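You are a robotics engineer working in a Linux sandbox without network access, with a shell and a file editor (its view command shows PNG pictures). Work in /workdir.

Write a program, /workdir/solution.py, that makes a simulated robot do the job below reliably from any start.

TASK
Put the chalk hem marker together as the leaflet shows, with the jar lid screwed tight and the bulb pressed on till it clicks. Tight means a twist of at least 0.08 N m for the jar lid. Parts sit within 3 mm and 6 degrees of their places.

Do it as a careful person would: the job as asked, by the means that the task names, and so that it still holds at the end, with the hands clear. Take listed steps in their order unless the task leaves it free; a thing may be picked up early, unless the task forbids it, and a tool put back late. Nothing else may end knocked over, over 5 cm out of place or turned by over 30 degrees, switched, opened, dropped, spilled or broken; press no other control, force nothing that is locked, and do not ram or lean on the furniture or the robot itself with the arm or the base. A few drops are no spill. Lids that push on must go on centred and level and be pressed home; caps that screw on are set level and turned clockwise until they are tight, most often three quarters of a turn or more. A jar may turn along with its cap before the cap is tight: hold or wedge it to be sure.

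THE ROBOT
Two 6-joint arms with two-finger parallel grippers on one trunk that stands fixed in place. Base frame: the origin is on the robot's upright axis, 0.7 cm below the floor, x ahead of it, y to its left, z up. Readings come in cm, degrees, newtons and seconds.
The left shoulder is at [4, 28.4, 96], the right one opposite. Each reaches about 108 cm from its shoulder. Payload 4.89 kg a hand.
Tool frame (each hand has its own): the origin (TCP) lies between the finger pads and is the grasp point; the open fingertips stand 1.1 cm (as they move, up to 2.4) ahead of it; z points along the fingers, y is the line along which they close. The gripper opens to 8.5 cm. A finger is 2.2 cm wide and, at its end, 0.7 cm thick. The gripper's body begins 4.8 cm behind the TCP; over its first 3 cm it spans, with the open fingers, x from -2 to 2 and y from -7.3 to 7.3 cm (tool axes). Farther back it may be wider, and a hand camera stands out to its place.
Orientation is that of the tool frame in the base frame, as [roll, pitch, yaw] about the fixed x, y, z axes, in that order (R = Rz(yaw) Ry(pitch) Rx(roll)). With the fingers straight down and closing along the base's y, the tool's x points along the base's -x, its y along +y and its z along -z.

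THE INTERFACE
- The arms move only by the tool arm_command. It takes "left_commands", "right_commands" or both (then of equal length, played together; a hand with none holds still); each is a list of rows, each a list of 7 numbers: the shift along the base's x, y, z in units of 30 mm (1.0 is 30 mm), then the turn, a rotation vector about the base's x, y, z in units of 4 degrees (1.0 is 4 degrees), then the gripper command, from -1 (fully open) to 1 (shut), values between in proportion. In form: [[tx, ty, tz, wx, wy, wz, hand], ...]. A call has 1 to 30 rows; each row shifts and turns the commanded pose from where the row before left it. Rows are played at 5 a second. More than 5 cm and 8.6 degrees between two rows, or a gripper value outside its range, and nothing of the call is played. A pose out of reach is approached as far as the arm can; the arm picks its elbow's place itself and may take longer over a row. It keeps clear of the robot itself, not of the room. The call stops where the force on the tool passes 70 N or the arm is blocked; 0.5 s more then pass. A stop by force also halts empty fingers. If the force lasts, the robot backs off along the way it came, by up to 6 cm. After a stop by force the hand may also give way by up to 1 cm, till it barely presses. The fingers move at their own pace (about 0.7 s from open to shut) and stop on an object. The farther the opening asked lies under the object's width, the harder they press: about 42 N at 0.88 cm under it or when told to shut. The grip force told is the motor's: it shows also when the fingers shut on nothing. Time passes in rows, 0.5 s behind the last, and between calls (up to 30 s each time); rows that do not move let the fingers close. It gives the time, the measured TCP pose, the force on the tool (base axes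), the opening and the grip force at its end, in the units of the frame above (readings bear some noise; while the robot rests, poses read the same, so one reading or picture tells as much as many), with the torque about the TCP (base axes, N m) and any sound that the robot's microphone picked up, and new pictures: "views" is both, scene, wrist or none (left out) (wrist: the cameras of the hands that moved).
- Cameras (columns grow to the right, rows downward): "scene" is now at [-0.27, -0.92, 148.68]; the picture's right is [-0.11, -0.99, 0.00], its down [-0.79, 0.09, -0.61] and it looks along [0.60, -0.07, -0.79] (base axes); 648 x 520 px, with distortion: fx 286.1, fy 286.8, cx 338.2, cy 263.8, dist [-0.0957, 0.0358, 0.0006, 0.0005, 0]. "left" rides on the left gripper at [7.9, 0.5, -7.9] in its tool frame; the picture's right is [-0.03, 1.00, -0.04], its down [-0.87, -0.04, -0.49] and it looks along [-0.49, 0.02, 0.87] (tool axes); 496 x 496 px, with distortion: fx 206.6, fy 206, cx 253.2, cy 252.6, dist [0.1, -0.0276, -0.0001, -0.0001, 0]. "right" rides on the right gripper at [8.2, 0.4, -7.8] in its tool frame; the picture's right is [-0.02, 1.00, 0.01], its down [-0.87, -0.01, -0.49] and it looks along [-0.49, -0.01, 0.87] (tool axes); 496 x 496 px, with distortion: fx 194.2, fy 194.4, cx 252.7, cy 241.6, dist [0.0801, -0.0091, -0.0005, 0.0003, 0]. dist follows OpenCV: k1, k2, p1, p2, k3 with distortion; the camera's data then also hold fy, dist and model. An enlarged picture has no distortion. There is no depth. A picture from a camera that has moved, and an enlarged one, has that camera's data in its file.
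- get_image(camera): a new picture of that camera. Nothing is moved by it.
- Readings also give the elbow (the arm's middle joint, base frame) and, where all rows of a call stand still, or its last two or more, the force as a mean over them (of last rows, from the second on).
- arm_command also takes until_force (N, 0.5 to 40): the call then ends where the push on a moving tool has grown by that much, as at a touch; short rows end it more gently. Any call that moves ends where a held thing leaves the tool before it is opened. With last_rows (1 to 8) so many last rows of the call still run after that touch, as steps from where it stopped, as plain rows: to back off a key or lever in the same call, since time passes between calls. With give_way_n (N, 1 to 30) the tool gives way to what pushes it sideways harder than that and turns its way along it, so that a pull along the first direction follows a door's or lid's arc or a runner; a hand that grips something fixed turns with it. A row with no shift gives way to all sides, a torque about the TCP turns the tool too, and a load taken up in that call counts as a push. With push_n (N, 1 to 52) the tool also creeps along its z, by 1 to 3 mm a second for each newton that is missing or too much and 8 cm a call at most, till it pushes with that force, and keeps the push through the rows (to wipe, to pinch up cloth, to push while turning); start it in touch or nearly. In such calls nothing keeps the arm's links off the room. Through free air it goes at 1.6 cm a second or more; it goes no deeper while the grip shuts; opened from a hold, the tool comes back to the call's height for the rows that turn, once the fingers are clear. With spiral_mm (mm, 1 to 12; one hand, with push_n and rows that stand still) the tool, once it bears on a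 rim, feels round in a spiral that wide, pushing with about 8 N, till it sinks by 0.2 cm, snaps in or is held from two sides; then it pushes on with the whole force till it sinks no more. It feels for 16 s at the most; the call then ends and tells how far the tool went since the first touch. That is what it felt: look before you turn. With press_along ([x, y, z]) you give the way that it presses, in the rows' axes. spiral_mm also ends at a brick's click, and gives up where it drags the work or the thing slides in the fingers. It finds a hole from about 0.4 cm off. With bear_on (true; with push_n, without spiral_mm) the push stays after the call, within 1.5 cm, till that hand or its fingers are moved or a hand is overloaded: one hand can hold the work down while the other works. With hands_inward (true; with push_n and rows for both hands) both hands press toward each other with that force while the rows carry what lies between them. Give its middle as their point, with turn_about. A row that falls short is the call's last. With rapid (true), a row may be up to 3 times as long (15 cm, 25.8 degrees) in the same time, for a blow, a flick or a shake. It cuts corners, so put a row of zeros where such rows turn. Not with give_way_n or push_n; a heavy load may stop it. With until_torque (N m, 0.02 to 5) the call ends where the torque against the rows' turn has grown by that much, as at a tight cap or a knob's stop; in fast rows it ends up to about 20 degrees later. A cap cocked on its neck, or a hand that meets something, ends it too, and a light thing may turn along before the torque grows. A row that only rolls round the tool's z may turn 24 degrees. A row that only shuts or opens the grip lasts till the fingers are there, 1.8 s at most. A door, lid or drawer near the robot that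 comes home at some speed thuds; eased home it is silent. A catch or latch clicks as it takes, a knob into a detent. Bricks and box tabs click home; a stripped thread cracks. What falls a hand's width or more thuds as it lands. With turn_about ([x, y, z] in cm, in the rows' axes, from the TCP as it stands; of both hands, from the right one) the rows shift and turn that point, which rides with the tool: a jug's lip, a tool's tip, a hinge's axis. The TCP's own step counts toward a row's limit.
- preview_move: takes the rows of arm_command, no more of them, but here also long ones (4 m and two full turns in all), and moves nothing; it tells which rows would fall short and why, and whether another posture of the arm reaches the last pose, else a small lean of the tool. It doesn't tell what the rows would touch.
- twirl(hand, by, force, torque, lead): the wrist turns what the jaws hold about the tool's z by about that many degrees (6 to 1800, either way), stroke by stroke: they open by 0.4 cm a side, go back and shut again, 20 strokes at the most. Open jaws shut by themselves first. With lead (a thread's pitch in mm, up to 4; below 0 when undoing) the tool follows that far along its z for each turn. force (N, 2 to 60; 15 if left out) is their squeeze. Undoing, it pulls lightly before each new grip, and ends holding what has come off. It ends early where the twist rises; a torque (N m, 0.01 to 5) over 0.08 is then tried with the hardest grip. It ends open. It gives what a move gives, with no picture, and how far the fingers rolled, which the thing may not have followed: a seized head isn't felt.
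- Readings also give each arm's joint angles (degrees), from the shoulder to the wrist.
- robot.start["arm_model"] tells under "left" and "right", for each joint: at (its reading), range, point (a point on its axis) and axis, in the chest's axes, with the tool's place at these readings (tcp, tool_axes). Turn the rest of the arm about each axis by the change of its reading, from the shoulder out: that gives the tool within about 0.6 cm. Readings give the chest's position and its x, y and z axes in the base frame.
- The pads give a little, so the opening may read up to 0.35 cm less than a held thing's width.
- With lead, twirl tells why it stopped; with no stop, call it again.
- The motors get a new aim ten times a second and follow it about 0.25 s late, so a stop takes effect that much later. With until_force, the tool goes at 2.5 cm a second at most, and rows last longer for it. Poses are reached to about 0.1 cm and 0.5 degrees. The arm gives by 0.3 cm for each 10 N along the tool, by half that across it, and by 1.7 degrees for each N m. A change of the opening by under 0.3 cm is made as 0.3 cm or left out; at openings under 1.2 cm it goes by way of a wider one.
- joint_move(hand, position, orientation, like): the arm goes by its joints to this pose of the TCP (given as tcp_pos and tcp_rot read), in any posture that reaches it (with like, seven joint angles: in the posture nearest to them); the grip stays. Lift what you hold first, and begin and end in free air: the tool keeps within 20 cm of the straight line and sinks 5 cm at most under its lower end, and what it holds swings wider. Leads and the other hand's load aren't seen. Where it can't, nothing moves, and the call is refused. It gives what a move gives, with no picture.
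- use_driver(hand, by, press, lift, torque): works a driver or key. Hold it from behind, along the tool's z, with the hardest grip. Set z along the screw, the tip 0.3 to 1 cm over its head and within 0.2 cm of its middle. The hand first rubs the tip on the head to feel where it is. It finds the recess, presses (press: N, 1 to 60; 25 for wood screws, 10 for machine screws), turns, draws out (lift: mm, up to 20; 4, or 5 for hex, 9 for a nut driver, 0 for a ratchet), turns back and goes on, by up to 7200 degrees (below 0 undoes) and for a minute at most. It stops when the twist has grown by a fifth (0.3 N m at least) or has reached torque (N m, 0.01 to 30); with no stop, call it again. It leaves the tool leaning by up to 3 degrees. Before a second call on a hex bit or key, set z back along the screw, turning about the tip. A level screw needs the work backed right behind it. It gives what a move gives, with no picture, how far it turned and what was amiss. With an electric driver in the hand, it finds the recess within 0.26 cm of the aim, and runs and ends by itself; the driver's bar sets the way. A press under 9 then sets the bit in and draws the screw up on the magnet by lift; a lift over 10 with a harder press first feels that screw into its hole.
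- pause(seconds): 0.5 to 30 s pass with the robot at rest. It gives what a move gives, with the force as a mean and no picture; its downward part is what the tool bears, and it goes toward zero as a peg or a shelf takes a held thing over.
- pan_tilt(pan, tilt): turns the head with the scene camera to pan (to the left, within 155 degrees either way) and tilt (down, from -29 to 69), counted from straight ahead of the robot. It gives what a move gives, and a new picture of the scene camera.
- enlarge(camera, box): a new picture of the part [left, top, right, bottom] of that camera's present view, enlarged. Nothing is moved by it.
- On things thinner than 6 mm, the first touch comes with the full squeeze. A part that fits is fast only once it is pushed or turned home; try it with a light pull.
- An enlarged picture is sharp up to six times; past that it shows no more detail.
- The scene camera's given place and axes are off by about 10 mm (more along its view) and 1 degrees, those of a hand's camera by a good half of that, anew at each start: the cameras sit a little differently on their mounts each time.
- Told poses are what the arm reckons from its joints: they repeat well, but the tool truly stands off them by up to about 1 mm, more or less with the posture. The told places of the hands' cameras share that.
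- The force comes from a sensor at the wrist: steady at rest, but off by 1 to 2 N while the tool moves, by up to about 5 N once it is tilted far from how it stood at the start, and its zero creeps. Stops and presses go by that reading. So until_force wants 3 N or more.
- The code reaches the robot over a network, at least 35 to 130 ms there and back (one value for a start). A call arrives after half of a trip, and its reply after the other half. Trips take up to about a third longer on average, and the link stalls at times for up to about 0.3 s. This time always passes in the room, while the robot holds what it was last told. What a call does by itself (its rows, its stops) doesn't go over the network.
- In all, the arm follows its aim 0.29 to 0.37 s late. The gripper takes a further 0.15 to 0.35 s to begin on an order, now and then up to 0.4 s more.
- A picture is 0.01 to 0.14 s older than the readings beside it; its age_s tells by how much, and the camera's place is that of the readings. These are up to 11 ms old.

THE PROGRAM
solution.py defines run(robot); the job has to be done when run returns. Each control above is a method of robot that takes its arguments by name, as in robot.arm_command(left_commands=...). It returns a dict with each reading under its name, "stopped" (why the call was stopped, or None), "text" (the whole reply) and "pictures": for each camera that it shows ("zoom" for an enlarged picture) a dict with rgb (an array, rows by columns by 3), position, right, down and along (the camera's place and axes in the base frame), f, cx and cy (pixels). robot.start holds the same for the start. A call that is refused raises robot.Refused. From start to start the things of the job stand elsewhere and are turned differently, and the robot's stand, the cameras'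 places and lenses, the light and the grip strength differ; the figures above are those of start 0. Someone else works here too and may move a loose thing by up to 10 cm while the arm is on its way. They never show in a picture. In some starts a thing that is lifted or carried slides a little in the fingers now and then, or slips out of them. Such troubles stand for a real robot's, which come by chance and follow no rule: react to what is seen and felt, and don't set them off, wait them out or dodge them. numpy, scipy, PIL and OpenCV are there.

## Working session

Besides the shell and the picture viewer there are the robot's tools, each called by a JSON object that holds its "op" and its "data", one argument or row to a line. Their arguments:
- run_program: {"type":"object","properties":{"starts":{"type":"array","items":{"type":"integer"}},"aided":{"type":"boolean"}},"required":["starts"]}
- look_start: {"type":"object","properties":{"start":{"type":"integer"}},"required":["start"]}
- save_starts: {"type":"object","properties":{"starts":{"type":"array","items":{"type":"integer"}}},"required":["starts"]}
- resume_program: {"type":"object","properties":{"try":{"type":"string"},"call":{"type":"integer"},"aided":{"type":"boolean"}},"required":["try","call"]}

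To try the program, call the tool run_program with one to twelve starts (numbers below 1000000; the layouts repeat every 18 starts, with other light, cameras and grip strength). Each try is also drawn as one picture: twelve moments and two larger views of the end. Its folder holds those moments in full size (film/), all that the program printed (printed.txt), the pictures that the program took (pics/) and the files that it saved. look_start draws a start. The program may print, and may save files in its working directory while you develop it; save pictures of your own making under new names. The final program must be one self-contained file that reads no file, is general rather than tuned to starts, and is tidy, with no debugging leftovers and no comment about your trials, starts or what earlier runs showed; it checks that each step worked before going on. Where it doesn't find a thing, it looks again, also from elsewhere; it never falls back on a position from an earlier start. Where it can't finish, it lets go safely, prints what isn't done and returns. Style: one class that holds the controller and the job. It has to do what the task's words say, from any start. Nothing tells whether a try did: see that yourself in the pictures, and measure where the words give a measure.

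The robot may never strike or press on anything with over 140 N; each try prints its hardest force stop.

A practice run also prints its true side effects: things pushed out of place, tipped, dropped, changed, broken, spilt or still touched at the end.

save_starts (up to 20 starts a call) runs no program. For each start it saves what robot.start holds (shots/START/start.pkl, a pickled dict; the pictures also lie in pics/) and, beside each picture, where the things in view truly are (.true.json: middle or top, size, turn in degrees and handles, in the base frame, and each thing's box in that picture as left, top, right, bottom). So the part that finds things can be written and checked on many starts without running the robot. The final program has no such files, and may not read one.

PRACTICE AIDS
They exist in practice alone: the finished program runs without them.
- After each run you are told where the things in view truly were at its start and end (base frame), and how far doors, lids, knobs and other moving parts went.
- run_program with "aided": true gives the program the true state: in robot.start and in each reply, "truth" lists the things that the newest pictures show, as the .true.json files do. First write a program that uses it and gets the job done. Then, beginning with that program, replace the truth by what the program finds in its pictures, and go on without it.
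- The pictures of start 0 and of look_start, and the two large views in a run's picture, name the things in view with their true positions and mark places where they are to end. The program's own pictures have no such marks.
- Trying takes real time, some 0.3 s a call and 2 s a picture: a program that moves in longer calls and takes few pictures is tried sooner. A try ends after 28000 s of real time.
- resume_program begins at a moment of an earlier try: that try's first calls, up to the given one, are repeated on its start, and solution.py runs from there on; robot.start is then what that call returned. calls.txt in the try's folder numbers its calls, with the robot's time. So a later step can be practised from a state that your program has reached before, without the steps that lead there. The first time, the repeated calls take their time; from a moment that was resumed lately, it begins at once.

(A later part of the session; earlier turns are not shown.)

```bash
cd /workdir && wc -l src/* && cat src/a_geometry.py
```

```text
  259 src/a_geometry.py
  516 src/b_vision.py
  745 src/c_job.py
   70 src/d_debug.py
 1590 total
"""Puts a chalk hem marker together: post, slider, jar, lid and bulb, in that order.

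Each part is a small solid model. It is found by colour and outline, and placed
exactly by fitting its edges to the pictures. Lengths are in cm, angles in degrees.
"""
from functools import lru_cache
from itertools import product
from types import SimpleNamespace as Record

import cv2
import numpy as np
from numpy.linalg import inv, norm
from scipy.spatial import ConvexHull
from scipy.spatial.transform import Rotation

X, Y, Z = np.eye(3)


# ---------------------------------------------------------------- poses

def unit(v):
    return np.asarray(v, float) / (norm(v, axis=-1, keepdims=True) + 1e-12)


def turn(axis, degrees):
    return cv2.Rodrigues(unit(axis) * np.radians(degrees))[0]


def turn_vector(R):
    return Rotation.from_matrix(R).as_rotvec(degrees=True)


def angle(a, b):
    return np.degrees(np.arccos(np.clip(unit(a) @ unit(b), -1, 1)))


def swing(a, b):
    """The smallest turn that takes direction a to direction b."""
    axis = np.cross(a, b)
    return turn(axis if norm(axis) > 1e-9 else np.cross(a, [1, 0, 1e-3]), angle(a, b))


def pose(p=(0, 0, 0), R=np.eye(3)):
    T = np.eye(4)
    T[:3, :3], T[:3, 3] = R, p
    return T


def carry(T, points):
    return np.asarray(points) @ T[:3, :3].T + T[:3, 3]


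def about(point, R):
    """The motion that turns by R about a point."""
    return pose(point - R @ point, R)


def alike(A, B, distance, degrees):
    """Whether two poses lie within this distance and this turn of each other."""
    return norm((A - B)[:3, 3]) < distance and norm(turn_vector(A[:3, :3] @ B[:3, :3].T)) < degrees


# ---------------------------------------------------------------- the arms

SIDE = {'left': 1, 'right': -1}
UPPER_ARM, FOREARM, WRIST, TOOL, ARM_OFFSET = 42.5, 39.2, 10.0, 24.2, 13.4
JOINT_RANGE = np.array([[-110, 75], [-70, 110], [4, 158], [-62, 268], [12, 168], [-174, 174]])
PARKED = np.array([0., -15, 70, 55, 90, 0])
DOWN = np.diag([-1., 1, -1])
WIDEST = 8.5


def shoulder(hand):
    return np.array([6, 42 * SIDE[hand], 96.])


def arm_posture(hand, joints):
    """The tool's pose, and the corners of the arm from the shoulder to the wrist."""
    side = SIDE[hand]
    q1, q2, q3, q4, q5, q6 = np.radians(joints)
    out = np.array([np.cos(q1), -side * np.sin(q1), 0])
    inward = side * np.array([out[1], -out[0], 0])
    elbow = shoulder(hand) + UPPER_ARM * (np.sin(q2) * out + np.cos(q2) * Z)
    wrist = elbow + FOREARM * (np.sin(q2 + q3) * out + np.cos(q2 + q3) * Z)
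    pitch = q2 + q3 - q4
    link = np.cos(pitch) * out - np.sin(pitch) * Z
    z = np.cos(q5) * inward - np.sin(q5) * (np.cos(pitch) * Z + np.sin(pitch) * out)
    x = side * np.cross(z, link) * np.sin(q6) - link * np.cos(q6)
    aside = ARM_OFFSET * inward
    corners = [shoulder(hand) + aside, elbow + aside, elbow, wrist, wrist + aside,
               wrist + aside + WRIST * link]
    return pose(corners[-1] + TOOL * z, np.c_[x, np.cross(z, x), z]), np.array(corners)


def arm_joints(hand, T):
    """The joint angles, elbow up, that give the tool this pose; None if out of reach."""
    side, z = SIDE[hand], T[:3, 2]
    centre = T[:3, 3] - TOOL * z - shoulder(hand)
    if norm(centre[:2]) < 2 * ARM_OFFSET:
        return None
    heading = np.arctan2(centre[1], centre[0]) + np.arcsin(side * ARM_OFFSET / norm(centre[:2]))
    out = np.array([np.cos(heading), np.sin(heading), 0])
    pitch = np.arctan2(-z @ out, -z[2])
    link = np.cos(pitch) * out - np.sin(pitch) * Z
    far, high = (centre - WRIST * link) @ out, (centre - WRIST * link)[2]
    bend = (far ** 2 + high ** 2 - UPPER_ARM ** 2 - FOREARM ** 2) / (2 * UPPER_ARM * FOREARM)
    if abs(bend) > 1:
        return None
    q3 = np.arccos(bend)
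    q2 = np.arctan2(far, high) - np.arctan2(FOREARM * np.sin(q3), UPPER_ARM + FOREARM * bend)
    q5 = np.arccos(np.clip(side * (z[0] * out[1] - z[1] * out[0]), -1, 1))
    q6 = np.arctan2(-side * link @ T[:3, 1], -link @ T[:3, 0])
    joints = np.degrees([-side * heading, q2, q3, q2 + q3 - pitch, q5, q6])
    return joints if leeway(joints) > 0 else None


def leeway(joints):
    return min((joints - JOINT_RANGE[:, 0]).min(), (JOINT_RANGE[:, 1] - joints).min())


def fingertip(width):
    """How far the fingertips stand ahead of the TCP at this opening."""
    return np.sqrt(32.66 - (width / 2 - .5) ** 2) - 3.25


# ---------------------------------------------------------------- solid models

def rect(wide, deep, z, x=0., y=0.):
    return [(x + i * wide / 2, y + j * deep / 2, z) for i in (-1, 1) for j in (-1, 1)]


def box(wide, deep, low, high, x=0., y=0.):
    return rect(wide, deep, low, x, y) + rect(wide, deep, high, x, y)


def ring(radius, z, x=0., y=0., n=28):
    return [(x + radius * np.cos(a), y + radius * np.sin(a), z) for a in np.arange(n) * 2 * np.pi / n]


def solid(points, paint=None):
    """A convex piece of a model. A piece without paint is a hollow in the others."""
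    corners = np.array(points, float)
    hull = ConvexHull(corners)
    normals = hull.equations[:, :3]
    face, k = np.nonzero((hull.neighbors > np.arange(len(normals))[:, None])
                         & (np.einsum('fj,fkj->fk', normals, normals[hull.neighbors]) < .99999))
    sides = np.stack([normals[face], normals[hull.neighbors[face, k]]], 1)
    return Record(corners=corners[hull.vertices], planes=np.unique(hull.equations.round(5), axis=0),
                  starts=corners[hull.simplices[face, k - 1]], ends=corners[hull.simplices[face, k - 2]],
                  sides=sides, sharp=(sides[:, 0] * sides[:, 1]).sum(1) < .6, paint=paint)


def model(name, pieces, **facts):
    corners = np.vstack([piece.corners for piece in pieces])
    middle = (corners.min(0) + corners.max(0)) / 2
    return Record(name=name, pieces=pieces, corners=corners, middle=middle,
                  radius=norm(corners - middle, axis=1).max(), **facts)


def squashed(shape, share):
    """The model with only this share of its width along y."""
    return model(shape.name, [solid(piece.corners * (1, share, 1), piece.paint) for piece in shape.pieces])


def mouth(rim, inside):
    """The chamfer round a hole for the post."""
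    return solid(rect(2.14, 1.56, rim) + rect(1.75, 1.18, inside))


def foot_plate():
    half = [(-4.74, 2.71, 180), (-4.60, 3.53, 157), (-4.0, 4.41, 134), (-3.08, 4.93, 111),
            (-2.19, 4.98, 88), (7.99, 4.05, 85), (9.14, 3.75, 64), (10.21, 2.89, 43),
            (10.81, 1.79, 21), (10.95, .64, 0)]
    return [(np.array([x, y, z]) - inset * turn(Z, facing) @ X) * (1, side, 1)
            for x, y, facing in half for side in (-1, 1)
            for z, inset in ((0, .12), (.12, 0), (1.04, 0), (1.19, .15))]


def jar_body():
    return [point for rise, radius in ((0, .01), (.04, .15), (.14, .25), (.29, .29))
            for z in (rise, 3.84 - rise) for x, y, _ in rect(2.63, 2.63, 0)
            for point in ring(radius, z, x, y, 12)]


def bulb_ball():
    return [point for a in np.linspace(.1, np.pi - .1, 14)
            for point in ring(2.02 * np.sin(a), 3.444 + 2.31 * np.cos(a), n=24)]


def grip(point, across, width, depth, cost=0.):
    """A way to hold a part: the fingertips pass the point by depth and close along across."""
    return Record(point=np.array(point, float), across=across, width=width, depth=depth, cost=cost)


# A part's origin is at its bottom, on the axis along which it goes into its seat.
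# lies: the directions that can point up on the table, and the yaw after which that looks the same.
# spins: in how many turns about its axis it is the same. least: the merit at which it counts as seen.
FOOT = model('foot', [
    solid(foot_plate(), 'dark'), solid(box(3.09, 2.54, 1.19, 5.01), 'dark'),
    mouth(5.01, 4.815), solid(box(1.75, 1.18, 1.19, 4.815))],
    lies=[(Z, 360)], spins=1, least=1.3)
POST = model('post', [
    solid(box(1.525, .955, 0, 19.1) + box(1.725, 1.155, .18, 18.92), 'ruled'),
    solid(box(2.47, 1.88, 12.25, 12.85), 'brass')],
    lies=[(Y, 360), (X, 360)], spins=2, least=1.3,
    grips=[grip((0, 0, 9), X, 1.725, .65), grip((0, 0, 9), X, 1.725, .1, 1), grip((0, 0, 9), Y, 1.155, .4),
           grip((0, 0, 9), X, 1.725, -.3, 2), grip((0, 0, 16), X, 1.725, .1, 3)])
SLIDER = model('slider', [
    solid(box(2.72, 2.14, 0, 2.69), 'red'), mouth(2.69, 2.495), mouth(0, .195),
    solid(box(1.75, 1.18, .195, 2.495)), solid(box(2.595, 1.13, .05, 1.69, 2.658), 'red'),
    solid(box(3.96, 3.96, 0, 2.11, 5.935), 'red'), solid(box(3.28, 3.28, .58, 1.92, 5.935)),
    solid(rect(3.67, 3.67, 2.11, 5.935) + rect(3.28, 3.28, 1.92, 5.935)),
    solid(box(0, 1., .2, 1.06, 7.915) + box(0, 2.5, .45, .69, 10.04), 'white')],
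    lies=[(Z, 360), ((.08, 1, 0), 360), ((.08, -1, 0), 360), (X, 360), ((-.09, 0, -1), 360)], spins=1, least=1.3,
    grips=[grip((0, 0, 1.5), Y, 2.14, 1.), grip((5.935, 0, 1.3), Y, 3.96, .9, 5), grip((0, 0, 1.35), Y, 2.14, .3, 3),
           *(grip((5.935, y, z), X, 3.96, .2, 6) for y in (-1.5, 1.5) for z in (.4, 1.5))])
JAR = model('jar', [
    solid(jar_body(), 'blue'), solid(ring(1.22, 3.84) + ring(1.22, 4.45) + ring(1.116, 4.81), 'white')],
    lies=[(Z, 90), (X, 360), (-Z, 90)], spins=4, least=1.4,
    grips=[grip((0, 0, 2.8), Y, 3.21, .8), grip((0, 0, 2.1), Y, 3.21, .6, 1)])
LID = model('lid', [
    solid(ring(1.65, 0) + ring(1.65, 1.21) + ring(1.61, 1.29), 'white'),
    solid(ring(.38, 1.29) + ring(.38, 2.18) + ring(.28, 2.39), 'white'), solid(ring(1.3, 0) + ring(1.3, .94))],
    lies=[(Z, 1), (X, 360), ((.64, 0, -.77), 360)], spins=24, least=1.3,
    grips=[grip((0, 0, .75), Y, 3.3, .5), grip((0, 0, .75), Y, 3.3, -.1, 2)])
BULB = model('bulb', [
    solid(bulb_ball(), 'red'), solid(ring(1.15, 0) + ring(1.15, 1.8), 'red')],
    lies=[((.97, 0, .247), 360), (Z, 1)], spins=24, least=1.6,
    grips=[grip((0, 0, 3.444), Y, 4.02, 1.35)])
REST = model('post rest', [
    solid(box(18, 6, 0, .4), 'wood'), solid(box(1, 6, .4, 1.6, -6.95), 'wood'),
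    solid(box(1, 6, .4, 1.6, 8), 'wood')],
    lies=[(Z, 360), (-Z, 180)], spins=1, least=1.)

# The leaflet is a board that leans back; its y runs up the page and its prop fills the room behind.
LEAFLET = model('leaflet', [solid(box(44, 32, -12, 1.5, 0, 15), 'white')])
LEAFLET_ROW = model('row of leaflets', [solid(box(70, 31, -12, 1, 57, 14.5), 'white')])
LEAFLET_SLOPE = 65
LEAFLET_INK = [(-16.5, 18), (-13.5, 17.8), (12, 6.5), (14.5, 8), (14.5, 4.8), (3, 2.8), (6, 2.5), (5.8, 10.5),
               (5, 22), (-15, 27.8), (-6, 27.8)]
LEAFLET_BLANK = [(-15, 22), (-15, 12), (-10, 19), (-1, 20), (-1, 6.5), (-10, 6.5), (9, 20), (8, 27.8),
                 (15, 27.8), (15, 1.2), (-19, 8), (19, 19)]


def joint(part, seat, place, entry, lean, stop=0., blind=False):
    """How a part goes on its seat.

    Its origin ends at place in the seat's frame. The two first meet at the height entry above
    that, and a light push takes it to the height stop. The hand may lean by up to lean.
    A blind seat cannot be measured by the hand's camera while the part is over it.
    """
    return Record(part=part, seat=seat, place=np.array(place), entry=entry, lean=lean, stop=stop, blind=blind)


STEPS = [joint(POST, FOOT, (0, 0, 1.19), entry=3.82, lean=70),
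         joint(SLIDER, POST, (0, 0, 12.87), entry=6.23, lean=35, blind=True),
         joint(JAR, SLIDER, (5.935, 0, .58), entry=1.53, lean=20),
         joint(LID, JAR, (0, 0, 3.87), entry=.94, lean=20, stop=.49),
         joint(BULB, LID, (0, 0, 1.33), entry=1.06, lean=65, stop=.15, blind=True)]
```

```bash
cd /workdir && cat src/b_vision.py
```

```text
from a_geometry import *
#>>>


def finger_pads(width):
    tip = fingertip(width)
    return model('pads', [solid(box(2.1, thick, tip - 3.87, tip - .42, 0, side * (width / 2 + y))
                                + rect(1.7, thick, tip - .22, 0, side * (width / 2 + y)), 'plain')
                          for side in (-1, 1) for y, thick in ((.09, .18), (.44, .52))])


def finger_links(width):
    """What carries the pads, as far as it hides things from a camera."""
    tip, y = fingertip(width), width / 2
    return model('links', [solid(points, 'dark') for side in (-1, 1) for points in (
        rect(1.6, .7, tip - .4, 0, side * (y + 1.1)) + rect(1.6, 1.1, tip - 4, 0, side * (y + 1.3)),
        rect(1.6, 3.2, tip - 4.1, 0, side * (y + 1.7)) + rect(4, 1.3, tip - 6, 0, side * (y + .5))
        + rect(4, 6.4, -6, 0, side * 3.7))])


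def body(shape, T, size=1., hand=None, loose=None):
    """A model at a pose: in the base frame, or in the tool frame of the hand that holds it.

    loose tells how far a fit may shift it, turn it and change its size (seven spreads).
    """
    return Record(model=shape, T=T, size=size, hand=hand, loose=loose, match=0.)


def altered(record, **changes):
    return Record(**{**vars(record), **changes})


def middle(thing):
    return carry(thing.T, thing.model.middle * thing.size)


def bottom(thing):
    return carry(thing.T, thing.model.corners * thing.size)[:, 2].min()


def hidden(shape, points, eye):
    """Which points the model hides from the eye, all in the model's frame."""
    rays, through = eye - points, 0
    for piece in shape.pieces:
        sign = 1 if piece.paint else -1
        outside = points @ piece.planes[:, :3].T + piece.planes[:, 3] + .004 * sign
        rate = rays @ piece.planes[:, :3].T + 1e-12
        cut = -outside / rate
        inside = np.where(rate > 0, cut, 1).min(1) - np.where(rate < 0, cut, 0).max(1)
        through = through + sign * inside.clip(0)
    return through * norm(rays, axis=1) > .01


def outline(shape, eye, spacing):
    """Points along the edges that show from the eye, and the edges' directions."""
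    starts, ends = [], []
    for piece in shape.pieces:
        facing = np.einsum('ekj,ej->ek', piece.sides, eye - piece.starts) > 0
        if piece.paint:
            shows = (facing[:, 0] != facing[:, 1]) | (piece.sharp & facing[:, 0])
        else:
            shows = piece.starts[:, 2] == piece.ends[:, 2]
        starts.append(piece.starts[shows])
        ends.append(piece.ends[shows])
    spans, ends = np.vstack(ends) - np.vstack(starts), np.vstack(ends)
    run = np.cumsum(norm(spans, axis=1))
    at = np.arange(spacing / 2, run[-1], spacing)
    edge = np.searchsorted(run, at)
    directions = unit(spans[edge])
    points = ends[edge] - directions * (run[edge] - at)[:, None]
    seen = ~hidden(shape, points, eye)
    return points[seen], directions[seen]


def in_sight(thing, point, eye, screens):
    """The share of a thing's edges round a point that the screens leave open to an eye."""
    edges = outline(thing.model, carry(inv(thing.T), eye) / thing.size, .3)[0]
    edges = carry(thing.T, edges * thing.size)
    edges = edges[norm(edges - point, axis=1) < 4]
    seen = np.ones(len(edges), bool)
    for screen in screens:
        back = inv(screen.T)
        seen &= ~hidden(screen.model, carry(back, edges) / screen.size, carry(back, eye) / screen.size)
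    return seen.sum() / (len(seen) + 1)


# ---------------------------------------------------------------- pictures

def camera_pose(picture):
    return pose(picture['position'], np.c_[picture['right'], picture['down'], picture['along']])


def make_view(picture, lens, tools, widths):
    """An undistorted picture, with what is needed to measure in it."""
    rgb = picture['rgb'].astype(np.float32)
    tone = np.log(rgb + 20)
    samples = tone[::6, ::6].reshape(-1, 3)
    grey = np.median(samples[samples[:, 2] >= np.percentile(samples[:, 2], 55)], axis=0)
    fingers = [body(make(widths[hand]), np.eye(4), hand=hand)
               for hand in SIDE for make in (finger_pads, finger_links)]
    return Record(edges=cv2.GaussianBlur(np.log(rgb + 60), (0, 0), .8), tone=tone - grey, lens=lens,
                  told=camera_pose(picture), f=picture['f'], tools=tools, fingers=fingers,
                  centre=np.array([picture['cx'], picture['cy']]) - .5, extent=np.array(rgb.shape[1::-1]))


def eye_of(view):
    """The camera's pose, corrected by what has been learnt about its mount."""
    return view.told @ pose(view.lens.error[:3], cv2.Rodrigues(np.radians(view.lens.error[3:]))[0])


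def frame_of(view, thing):
    """From the frame in which a thing's pose is given to the camera's."""
    return inv(eye_of(view)) @ (view.tools[thing.hand] if thing.hand else np.eye(4))


def pixels(view, points):
    return points[..., :2] / points[..., 2:].clip(.5) * view.f + view.centre


def on_level(view, pixel, z):
    eye = eye_of(view)
    ray = eye[:3, :3] @ np.r_[(pixel - view.centre) / view.f, 1]
    return eye[:3, 3] + ray * (z - eye[2, 3]) / min(ray[2], -1e-3)


def seen_edges(view, thing, others, spacing):
    """A thing's edge points in the camera's frame, their pixels and their normals there."""
    T = frame_of(view, thing) @ thing.T
    points, directions = outline(thing.model, inv(T)[:3, 3] / thing.size, spacing)
    points, directions = carry(T, points * thing.size), directions @ T[:3, :3].T
    at = pixels(view, points)
    seen = ((at > 4) & (at < view.extent - 5)).all(1) & (points[:, 2] > 3)
    for other in others:
        back = inv(frame_of(view, other) @ other.T)
        centre = carry(inv(back), other.model.middle * other.size)
        if (norm(np.cross(unit(points), centre), axis=1) < other.model.radius * other.size).any():
            seen &= ~hidden(other.model, carry(back, points) / other.size, back[:3, 3] / other.size)
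    along = unit(pixels(view, points + .01 * directions) - at)
    return points[seen], at[seen], along[seen, ::-1] * (1, -1)


def silhouettes(view, thing):
    """The paint and the outline in pixels of each piece of a thing."""
    T = frame_of(view, thing) @ thing.T
    return [(piece.paint, cv2.convexHull(np.float32(pixels(view, carry(T, piece.corners * thing.size))))[:, 0])
            for piece in thing.model.pieces if piece.paint]


def fill(image, polygon, value):
    cv2.fillConvexPoly(image, np.int32(np.round(polygon * 16)), value, cv2.LINE_8, 4)


def nearest_edges(view, at, normals, reach):
    """How far along each normal the picture has an edge (pixels), and whether it has one."""
    steps = np.arange(-reach - 2, reach + 3)
    profile = 0
    for aside in (-2, 0, 2):
        grid = np.float32((at + aside * normals[:, ::-1] * (1, -1))[:, None] + normals[:, None] * steps[:, None])
        profile = profile + cv2.remap(view.edges, grid, None, cv2.INTER_LINEAR, borderMode=cv2.BORDER_REPLICATE) / 3
    slope = norm(profile[:, 2:] - profile[:, :-2], axis=2)
    before, here, after, steps = slope[:, :-2], slope[:, 1:-1], slope[:, 2:], steps[2:-2]
    merit = ((here >= before) & (here > after) & (here > .03)) * np.sqrt(here) * np.exp(-1.5 * (steps / reach) ** 2)
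    best = np.arange(len(at)), merit.argmax(1)
    between = (before - after)[best] / ((before - 2 * here + after)[best] - 1e-9) / 2
    return steps[best[1]] + between.clip(-.5, .5), merit[best] > 0


def fit(views, things, others=(), reach=.4):
    """Moves the things till their edges lie on those in the views, all of one camera.

    Each thing's match becomes the share of its edges that the pictures bear out.
    Returns what the views tell about the camera's mount: its error and how sure that is.
    """
    lens = altered(views[0].lens)
    views = [altered(view, lens=lens) for view in views]
    first, n = [altered(thing) for thing in things], 7 * len(things)
    prior = np.diag(np.r_[np.concatenate([thing.loose for thing in things]) + 1e-5, np.ones(6)] ** -2.)
    prior[n:, n:], known = lens.sureness, lens.error
    change = np.zeros(n + 6)
    for span in np.geomspace(reach, .08, 9):
        normal, pull = prior.copy(), -prior @ change
        for k, thing in enumerate(things):
            hits = [np.zeros(5)]
            for view in views:
                screens = [other for other in (*things, *others, *view.fingers)
                           if other.model.name != thing.model.name]
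                points, at, normals = seen_edges(view, thing, screens, thing.model.radius / 40)
                if len(at) < 5:
                    continue
                grain = points[:, 2] / view.f
                steps = max(3, int(span / grain.mean()))
                off, found = nearest_edges(view, at, normals, steps)
                hits.append(found & (np.abs(off) < np.maximum(1., .04 / grain)))
                way = np.c_[normals, -(normals * points[:, :2]).sum(1) / points[:, 2]]
                frame = frame_of(view, thing)
                arm = points - carry(frame, middle(thing))
                J = np.zeros((len(at), n + 6))
                J[:, 7 * k:7 * k + 7] = np.c_[way @ frame[:3, :3], np.radians(np.cross(arm, way)) @ frame[:3, :3],
                                              (way * arm).sum(1)]
                J[:, n:] = -np.c_[way, np.radians(np.cross(points, way))]
                weight = (found / (1 + (3 * off / steps) ** 2) / np.maximum(.08, 2 * grain)) ** 2
                normal += J.T * weight @ J
                pull += J.T * weight @ (off * grain)
            thing.match = np.concatenate(hits).mean()
        change += np.linalg.solve(normal, pull)
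        lens.error = known + change[n:]
        for thing, was, step in zip(things, first, change[:n].reshape(-1, 7)):
            R = cv2.Rodrigues(np.radians(step[3:6]))[0] @ was.T[:3, :3]
            thing.size = was.size + step[6]
            thing.T = pose(middle(was) + step[:3] - R @ thing.model.middle * thing.size, R)
    return lens.error, inv(inv(normal)[n:, n:])


def paint_maps(tone):
    """How much each pixel looks like each paint, from 0 to 1."""
    def ramp(value, low, high):
        return np.clip((value - low) / (high - low), 0, 1)

    r, g, b = cv2.split(tone)
    red = ramp(r - g - .7 * (g - b).clip(0), .1, .4)
    neutral = ramp(np.abs(r - b) + np.abs(r - g), .35, .15)
    busy = cv2.GaussianBlur(np.abs(g - cv2.GaussianBlur(g, (0, 0), 2)).clip(0, .06), (0, 0), 1.5)
    wood = ramp(g - b, .06, .18) * ramp(r, -.7, -.3) * (1 - red)
    return {'red': red, 'blue': ramp(b - r, .06, .25), 'dark': ramp(np.maximum(r, b), -.35, -.7), 'wood': wood,
            'ruled': wood * ramp(r - g, .3, .15) * ramp(g - b, .7, .4), 'brass': ramp(g - b, .25, .6),
            'white': neutral * ramp(g + 6 * busy, -.15, .4), 'plain': 0 * g}


def shrunk(view, scale, corner, extent):
    """A part of the picture at a coarser scale, from a corner in the coarse pixels."""
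    tone = cv2.GaussianBlur(view.tone, (0, 0), max(.4 / scale, .3))
    return cv2.warpAffine(tone, np.c_[np.eye(2) * scale, -corner], tuple(int(v) for v in extent),
                          borderMode=cv2.BORDER_REPLICATE)


def search(view, guesses, reach, others=()):
    """Slides each guess up to reach across the picture. Returns them so placed, best first."""
    thing = guesses[0]
    frame = frame_of(view, thing)
    centre = carry(frame, middle(thing))
    per_cm = 14 / thing.model.radius ** .55
    scale = per_cm * centre[2] / view.f
    slack = int(reach * per_cm) + 1
    half = int((thing.model.radius * 1.3 + max(norm(middle(g) - middle(thing)) for g in guesses)) * per_cm) + 4
    corner = pixels(view, centre) * scale - half
    tone = shrunk(view, scale, corner - slack, [2 * (half + slack)] * 2)
    free = np.zeros(tone.shape[:2], np.float32)
    fill(free, np.array([(0, 0), (1, 0), (1, 1), (0, 1)]) * view.extent * scale - corner + slack, 1)
    for other in (*others, *view.fingers):
        if other.hand and other.model.name != thing.model.name:
            for _, polygon in silhouettes(view, other):
                fill(free, polygon * scale - corner + slack, 0)
    smooth = cv2.GaussianBlur(tone, (0, 0), .7)
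    gx, gy = cv2.Sobel(smooth, -1, 1, 0), cv2.Sobel(smooth, -1, 0, 1)
    slants = np.dstack([(gx * gx - gy * gy).sum(2), (2 * gx * gy).sum(2)])
    slants *= (free / ((gx * gx + gy * gy).sum(2) + .15))[..., None]
    paints = paint_maps(tone)
    placed = []
    for guess in guesses:
        _, at, normals = seen_edges(view, guess, (), 1 / per_cm)
        column, row = np.round(at * scale - corner).astype(int).clip(0, 2 * half - 1).T
        strokes = np.zeros((2 * half, 2 * half, 2), np.float32)
        strokes[row, column] = np.c_[normals[:, 0] ** 2 - normals[:, 1] ** 2, 2 * normals.prod(1)]
        score = cv2.matchTemplate(slants, strokes, cv2.TM_CCORR) / (strokes.any(2).sum() + 10)
        areas = {}
        for paint, polygon in silhouettes(view, guess):
            fill(areas.setdefault(paint, np.zeros_like(strokes[..., 0])), polygon * scale - corner, 1)
        for share, (paint, area) in zip((.5, .6 if 'brass' in areas else .2), areas.items()):
            rim = cv2.dilate(area, np.ones((7, 7))) - area
            score += share * cv2.matchTemplate(paints[paint] * free, area / (area.sum() + 1) - rim / (rim.sum() + 1),
                                               cv2.TM_CCORR)
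        _, best, _, spot = cv2.minMaxLoc(score)
        shift = np.r_[np.array(spot) - slack, 0] * carry(frame, middle(guess))[2] / (view.f * scale) @ frame[:3, :3]
        placed.append(altered(guess, T=pose(shift) @ guess.T, score=best))
    return sorted(placed, key=lambda guess: -guess.score)


# ---------------------------------------------------------------- the table from above

PLAN_CORNER, PLAN_CELLS, PLAN_CELL = np.array([15., -100]), (230, 340), .5


def plan_view(view, image, z):
    """The image as it would lie on the level z, seen from straight above."""
    to_camera = inv(eye_of(view))[:3] @ [[PLAN_CELL, 0, PLAN_CORNER[0]], [0, PLAN_CELL, PLAN_CORNER[1]],
                                         [0, 0, z], [0, 0, 1]]
    to_pixels = np.array([[view.f, 0, view.centre[0]], [0, view.f, view.centre[1]], [0, 0, 1]]) @ to_camera
    return cv2.warpPerspective(np.float32(image), to_pixels, PLAN_CELLS, flags=cv2.INTER_LINEAR | cv2.WARP_INVERSE_MAP)


def covered(view, things):
    mask = np.zeros(view.extent[::-1], np.float32)
    for thing in things:
        for _, polygon in silhouettes(view, thing):
            fill(mask, polygon, 1)
    return mask


def blobs(view, shape, z, others, count):
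    """The places on the level z that stand out most in the model's paint."""
    paint = paint_maps(view.tone)[shape.pieces[0].paint]
    plan = plan_view(view, cv2.GaussianBlur(paint, (0, 0), 1.5), z)
    spread = np.median(np.ptp(shape.corners, axis=0)) ** .7 / 2.2 / PLAN_CELL
    merit = cv2.GaussianBlur(plan, (0, 0), spread) - cv2.GaussianBlur(plan, (0, 0), 2 * spread)
    merit *= cv2.erode(plan_view(view, 1 - covered(view, (*others, *view.fingers)), z), np.ones((3, 3)))
    rows, columns = np.nonzero((merit == cv2.dilate(merit, np.ones((13, 13)))) & (merit > .02))
    order = np.argsort(-merit[rows, columns])[:count]
    return np.c_[np.c_[columns, rows][order] * PLAN_CELL + PLAN_CORNER, np.full(len(order), z)]


def resting(shape, size, level, up, yaw, place):
    """The model lying on a level, with its direction `up` upward and its middle over a place."""
    R = turn(Z, yaw) @ swing(up, Z)
    origin = place - R @ shape.middle * size
    origin[2] = level - (shape.corners @ R[2]).min() * size
    return body(shape, pose(origin, R), size, loose=[1, 1, 1, 4, 4, 10, 0])


def all_yaws(shape, size, level, lie, place):
    return [resting(shape, size, level, lie[0], yaw, place) for yaw in np.arange(0, lie[1], 36 / shape.radius)]


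def lowered(view, thing, z):
    """The thing moved along the line of sight till its middle is on the level z."""
    spot = on_level(view, pixels(view, carry(frame_of(view, thing), middle(thing))), z)
    return altered(thing, T=pose(spot - middle(thing)) @ thing.T)


def variations(thing, axis, angles, shifts=((0, 0, 0),)):
    """The thing, shifted and turned about its middle in these ways; the least changed first."""
    return [altered(thing, T=pose(shift) @ about(middle(thing), turn(axis, degrees)) @ thing.T)
            for shift in shifts for degrees in sorted(angles, key=abs)]


def best_fit(view, guesses, others):
    """Fits each guess to the view, and returns the one of most merit."""
    fitted = [altered(guess) for guess in guesses]
    for thing in fitted:
        fit([view], [thing], others)
        thing.merit = thing.match + search(view, [thing], 0, others)[0].score
    return max(fitted, key=lambda thing: thing.merit)


def track(view, thing, axis, degrees, reach, others):
    """Finds a thing again that may have shifted a little, or turned a little about an axis."""
    sight = unit(middle(thing) - inv(frame_of(view, thing))[:3, 3])
    guesses = variations(thing, axis, np.linspace(-degrees, degrees, 7), np.outer((0, -.7, .7), sight))
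    return best_fit(view, [thing] + search(view, guesses, reach, others)[:3], others)


def identify(view, shape, size, level, place, others):
    """How a model lies near a place on a level, or a little above it on top of something."""
    found = []
    for lie in shape.lies:
        guesses = all_yaws(shape, size, level + .6 * (shape is POST), lie, place)
        ranked = [lowered(view, guess, middle(guesses[0])[2]) for guess in search(view, guesses, 3.5, others)]
        rivals = [guess for guess in ranked if norm(turn_vector(guess.T[:3, :3] @ ranked[0].T[:3, :3].T)) > 45]
        for guess in ranked[:1] + rivals[:1]:
            found.append(track(view, guess, Z, 20 / shape.radius, .6, others))
            found[-1].merit -= .2 * (lie is not shape.lies[0])
    return max(found, key=lambda thing: thing.merit)


def find_leaflet(view, table, near):
    """The leaflet, by its pattern of ink and blank paper, with that pattern's contrast as its merit."""
    ink = cv2.GaussianBlur(np.clip(-view.tone[..., 1], 0, .8) / .8, (0, 0), view.f / 130)
    marks = np.c_[LEAFLET_INK + LEAFLET_BLANK, np.zeros(len(LEAFLET_INK + LEAFLET_BLANK))]
    weights = np.r_[np.full(len(LEAFLET_INK), 1 / len(LEAFLET_INK)),
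                    np.full(len(LEAFLET_BLANK), -2 / len(LEAFLET_BLANK))]
    places = np.mgrid[-20:60, -60:60, 0:1].reshape(3, -1).T + np.r_[near[:2], table]
    found = []
    for yaw, size in product(range(-165, -10, 3), (.93, .97, 1.01, 1.05, 1.09)):
        R = turn(Z, yaw) @ turn(X, LEAFLET_SLOPE)
        at = pixels(view, carry(inv(eye_of(view)), places)[:, None] + size * marks @ R.T @ eye_of(view)[:3, :3])
        merit = cv2.remap(ink, np.float32(at), None, cv2.INTER_LINEAR) @ weights
        found.append(altered(body(LEAFLET, pose(places[merit.argmax()], R), size), merit=merit.max()))
    return max(found, key=lambda leaflet: leaflet.merit)


def free_room(view, table, known):
    """For each cell of the plan, how far it is to anything but bare table and the known things."""
    tone = cv2.GaussianBlur(view.tone, (0, 0), 1.2)
    rough = norm(tone - cv2.GaussianBlur(tone, (0, 0), 3), axis=2) > .15
    bare = ~rough & (np.ptp(tone, axis=2) < .22) & (tone[..., 1] > -.75)
    halo = np.ones((int(view.f / 25),) * 2)
    plan = plan_view(view, np.maximum(bare, cv2.dilate(covered(view, known), halo)), table)
    return cv2.distanceTransform(cv2.medianBlur(np.uint8(plan > .5), 3), cv2.DIST_L2, 5) * PLAN_CELL


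def plan_values(plan, points):
    column, row = np.round((points[:, :2] - PLAN_CORNER) / PLAN_CELL).astype(int).clip(0, np.array(PLAN_CELLS) - 1).T
    return plan[row, column]


# ---------------------------------------------------------------- room for the arms

@lru_cache
def hand_balls(width):
    """Balls (x, y, z, radius) that stand for the gripper and its camera, in the tool frame."""
    tip, y = fingertip(width), width / 2
    half = np.array([(x, y + out, tip - back, 0) for x in (-1.1, 0, 1.1) for out, count in ((0, 7), (.7, 4))
                     for back in np.linspace(0, 3.8, count)]
                    + [(0, y + .85, tip - 1.2, .5), (0, y + 1.1, tip - 2.6, .75), (0, y + 1.7, tip - 4.6, 1.3),
                       (.7, y + 1.9, tip - 6.5, 1.4), (-.7, y + 1.9, tip - 6.5, 1.4), (0, 5, -7.2, 2.2), (0, 1.5, -7, 2.3)])
    return np.vstack([half, half * (1, -1, 1, 1), (8.6, 0, -9, 3.2), (5, 0, -11.5, 2.5),
                      (0, 0, -11, 4.3), (0, 0, -15, 4.6), (0, 0, -19.5, 5), (0, 0, -28, 5.5)])


def moved_balls(T, balls):
    return np.c_[carry(T, balls[:, :3]), balls[:, 3]]


def arm_balls(hand, joints):
    corners = arm_posture(hand, joints)[1]
    return np.vstack([np.c_[np.linspace(a, b, count), np.full(count, radius)] for a, b, count, radius
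                      in zip(corners, corners[1:], (6, 2, 7, 3, 2), (7, 7, 5.5, 5.5, 5.5))])


@lru_cache
def robot_balls(hand):
    """What a working arm has to keep clear of: the head, its mast and the other arm, parked."""
    other = 'right' if hand == 'left' else 'left'
    return np.vstack([moved_balls(arm_posture(other, PARKED)[0], np.array([(0, 0, -z, 9) for z in (2, 10, 20)])),
                      arm_balls(other, PARKED), [(-6, 0, z, 9) for z in range(100, 160, 10)]])


def part_balls(thing):
    """Balls strung along a part's length that enclose it, in the frame that it is given in."""
    extent = np.ptp(thing.model.corners, axis=0)
    half = np.eye(3)[extent.argmax()] * (extent.max() - np.median(extent)) / 2
    centres = np.linspace(thing.model.middle - half, thing.model.middle + half, 9)
    return np.c_[carry(thing.T, centres * thing.size), np.full(9, .65 * np.median(extent))]


def gap(balls, things):
    """The least distance between the balls and the things, up to 5 cm."""
    least = 5.
    for thing in things:
        near = balls[norm(balls[:, :3] - middle(thing), axis=1) < thing.model.radius + balls[:, 3] + least]
        local = (near[:, :3] - thing.T[:3, 3]) @ thing.T[:3, :3]
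        for piece in thing.model.pieces:
            if piece.paint and len(near):
                outside = (local @ piece.planes[:, :3].T + piece.planes[:, 3] * thing.size).max(1)
                least = min(least, (outside - near[:, 3]).min())
    return least


def grasps(shape, size):
    """The ways in which the tool can hold a part, each with the tool's pose in the part's frame.

    It counts against a way if the hand's camera looks straight down the part and misses its lower end.
    """
    for way, side, lean in product(shape.grips, (1, -1), range(0, 360, 15)):
        y, z, width = side * way.across, turn(way.across, lean) @ -Z, way.width * size
        tcp = way.point * size + z * (way.depth - fingertip(width))
        T = pose(tcp, np.c_[np.cross(y, z), y, z])
        if gap(moved_balls(T, hand_balls(width + .5)), [body(shape, np.eye(4), size)]) > .2:
            yield Record(T=T, width=width, cost=way.cost + max(0, 33 - angle(carry(T, (8, 0, -8)), Z)) / 8)


def spun(thing_pose, shape):
    """The poses in which a part is the same as in this one."""
    return [thing_pose @ pose(R=turn(Z, 360 * k / shape.spins)) for k in range(shape.spins)]


def straight(A, B, step):
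    """Poses that lead evenly from A to B."""
    shift, twist = B[:3, 3] - A[:3, 3], turn_vector(B[:3, :3] @ A[:3, :3].T)
    count = int(max(norm(shift) / step, norm(twist) / min(6, 5 * step))) + 1
    return [pose(A[:3, 3] + shift * k / count, turn(twist, norm(twist) * k / count) @ A[:3, :3])
            for k in range(1, count + 1)]


def route(hand, stations):
    """Poses through the stations: straight lines, turning as the joints would. None if out of reach."""
    path = []
    for A, B in zip(stations, stations[1:]):
        a, b = arm_joints(hand, A), arm_joints(hand, B)
        if a is None or b is None:
            return None
        d = b - a
        turning = np.abs([d[0], d[1] + d[2] - d[3], d[4], d[5]]).sum()
        count = int(np.ceil(max(norm(B[:3, 3] - A[:3, 3]) / 2.8, turning / 5.2) - 1e-6))
        for share in (1 - np.cos(np.linspace(0, np.pi, count + 1)[1:])) / 2:
            path.append(pose(A[:3, 3] + (B - A)[:3, 3] * share, arm_posture(hand, a + d * share)[0][:3, :3]))
    path = path or stations[-1:]
    joints = [arm_joints(hand, T) for T in stations[:1] + path]
    if any(q is None for q in joints) or np.abs(np.diff(joints, axis=0)).max() > 60:
        return None
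    return path


def within_reach(hand, T):
    """The pose, drawn toward the shoulder as far as the arm needs."""
    for _ in range(40):
        joints = arm_joints(hand, T)
        if joints is not None and joints[2] > 10:
            break
        T = pose(unit((shoulder(hand) - T[:3, 3]) * (1, 1, 0))) @ T
    return T


def ways(hand, start, goal, laden):
    """Lists of stations that lead from start to goal, the lowest first.

    A load stays near the table till it is close to its goal, so that it cannot fall far.
    """
    back = (start - goal)[:3, 3] * (1, 1, 0)
    if laden and goal[2, 3] > start[2, 3] + 8:
        for short, rise in product((0, 7, 13, 20), (2, 6)):
            top = pose(unit(back) * min(short, norm(back))) @ goal
            yield [start, pose(rise * Z) @ start, pose((start[2, 3] + rise - top[2, 3]) * Z) @ top, top, goal]
    for rise in (0, 5, 10, 16, 23, 31, 40):
        level = min(start[2, 3], goal[2, 3]) + rise
        above = [within_reach(hand, pose(Z * (level - T[2, 3])) @ T) for T in (start, goal) if T[2, 3] < level]
        yield [start, *above, goal]
```

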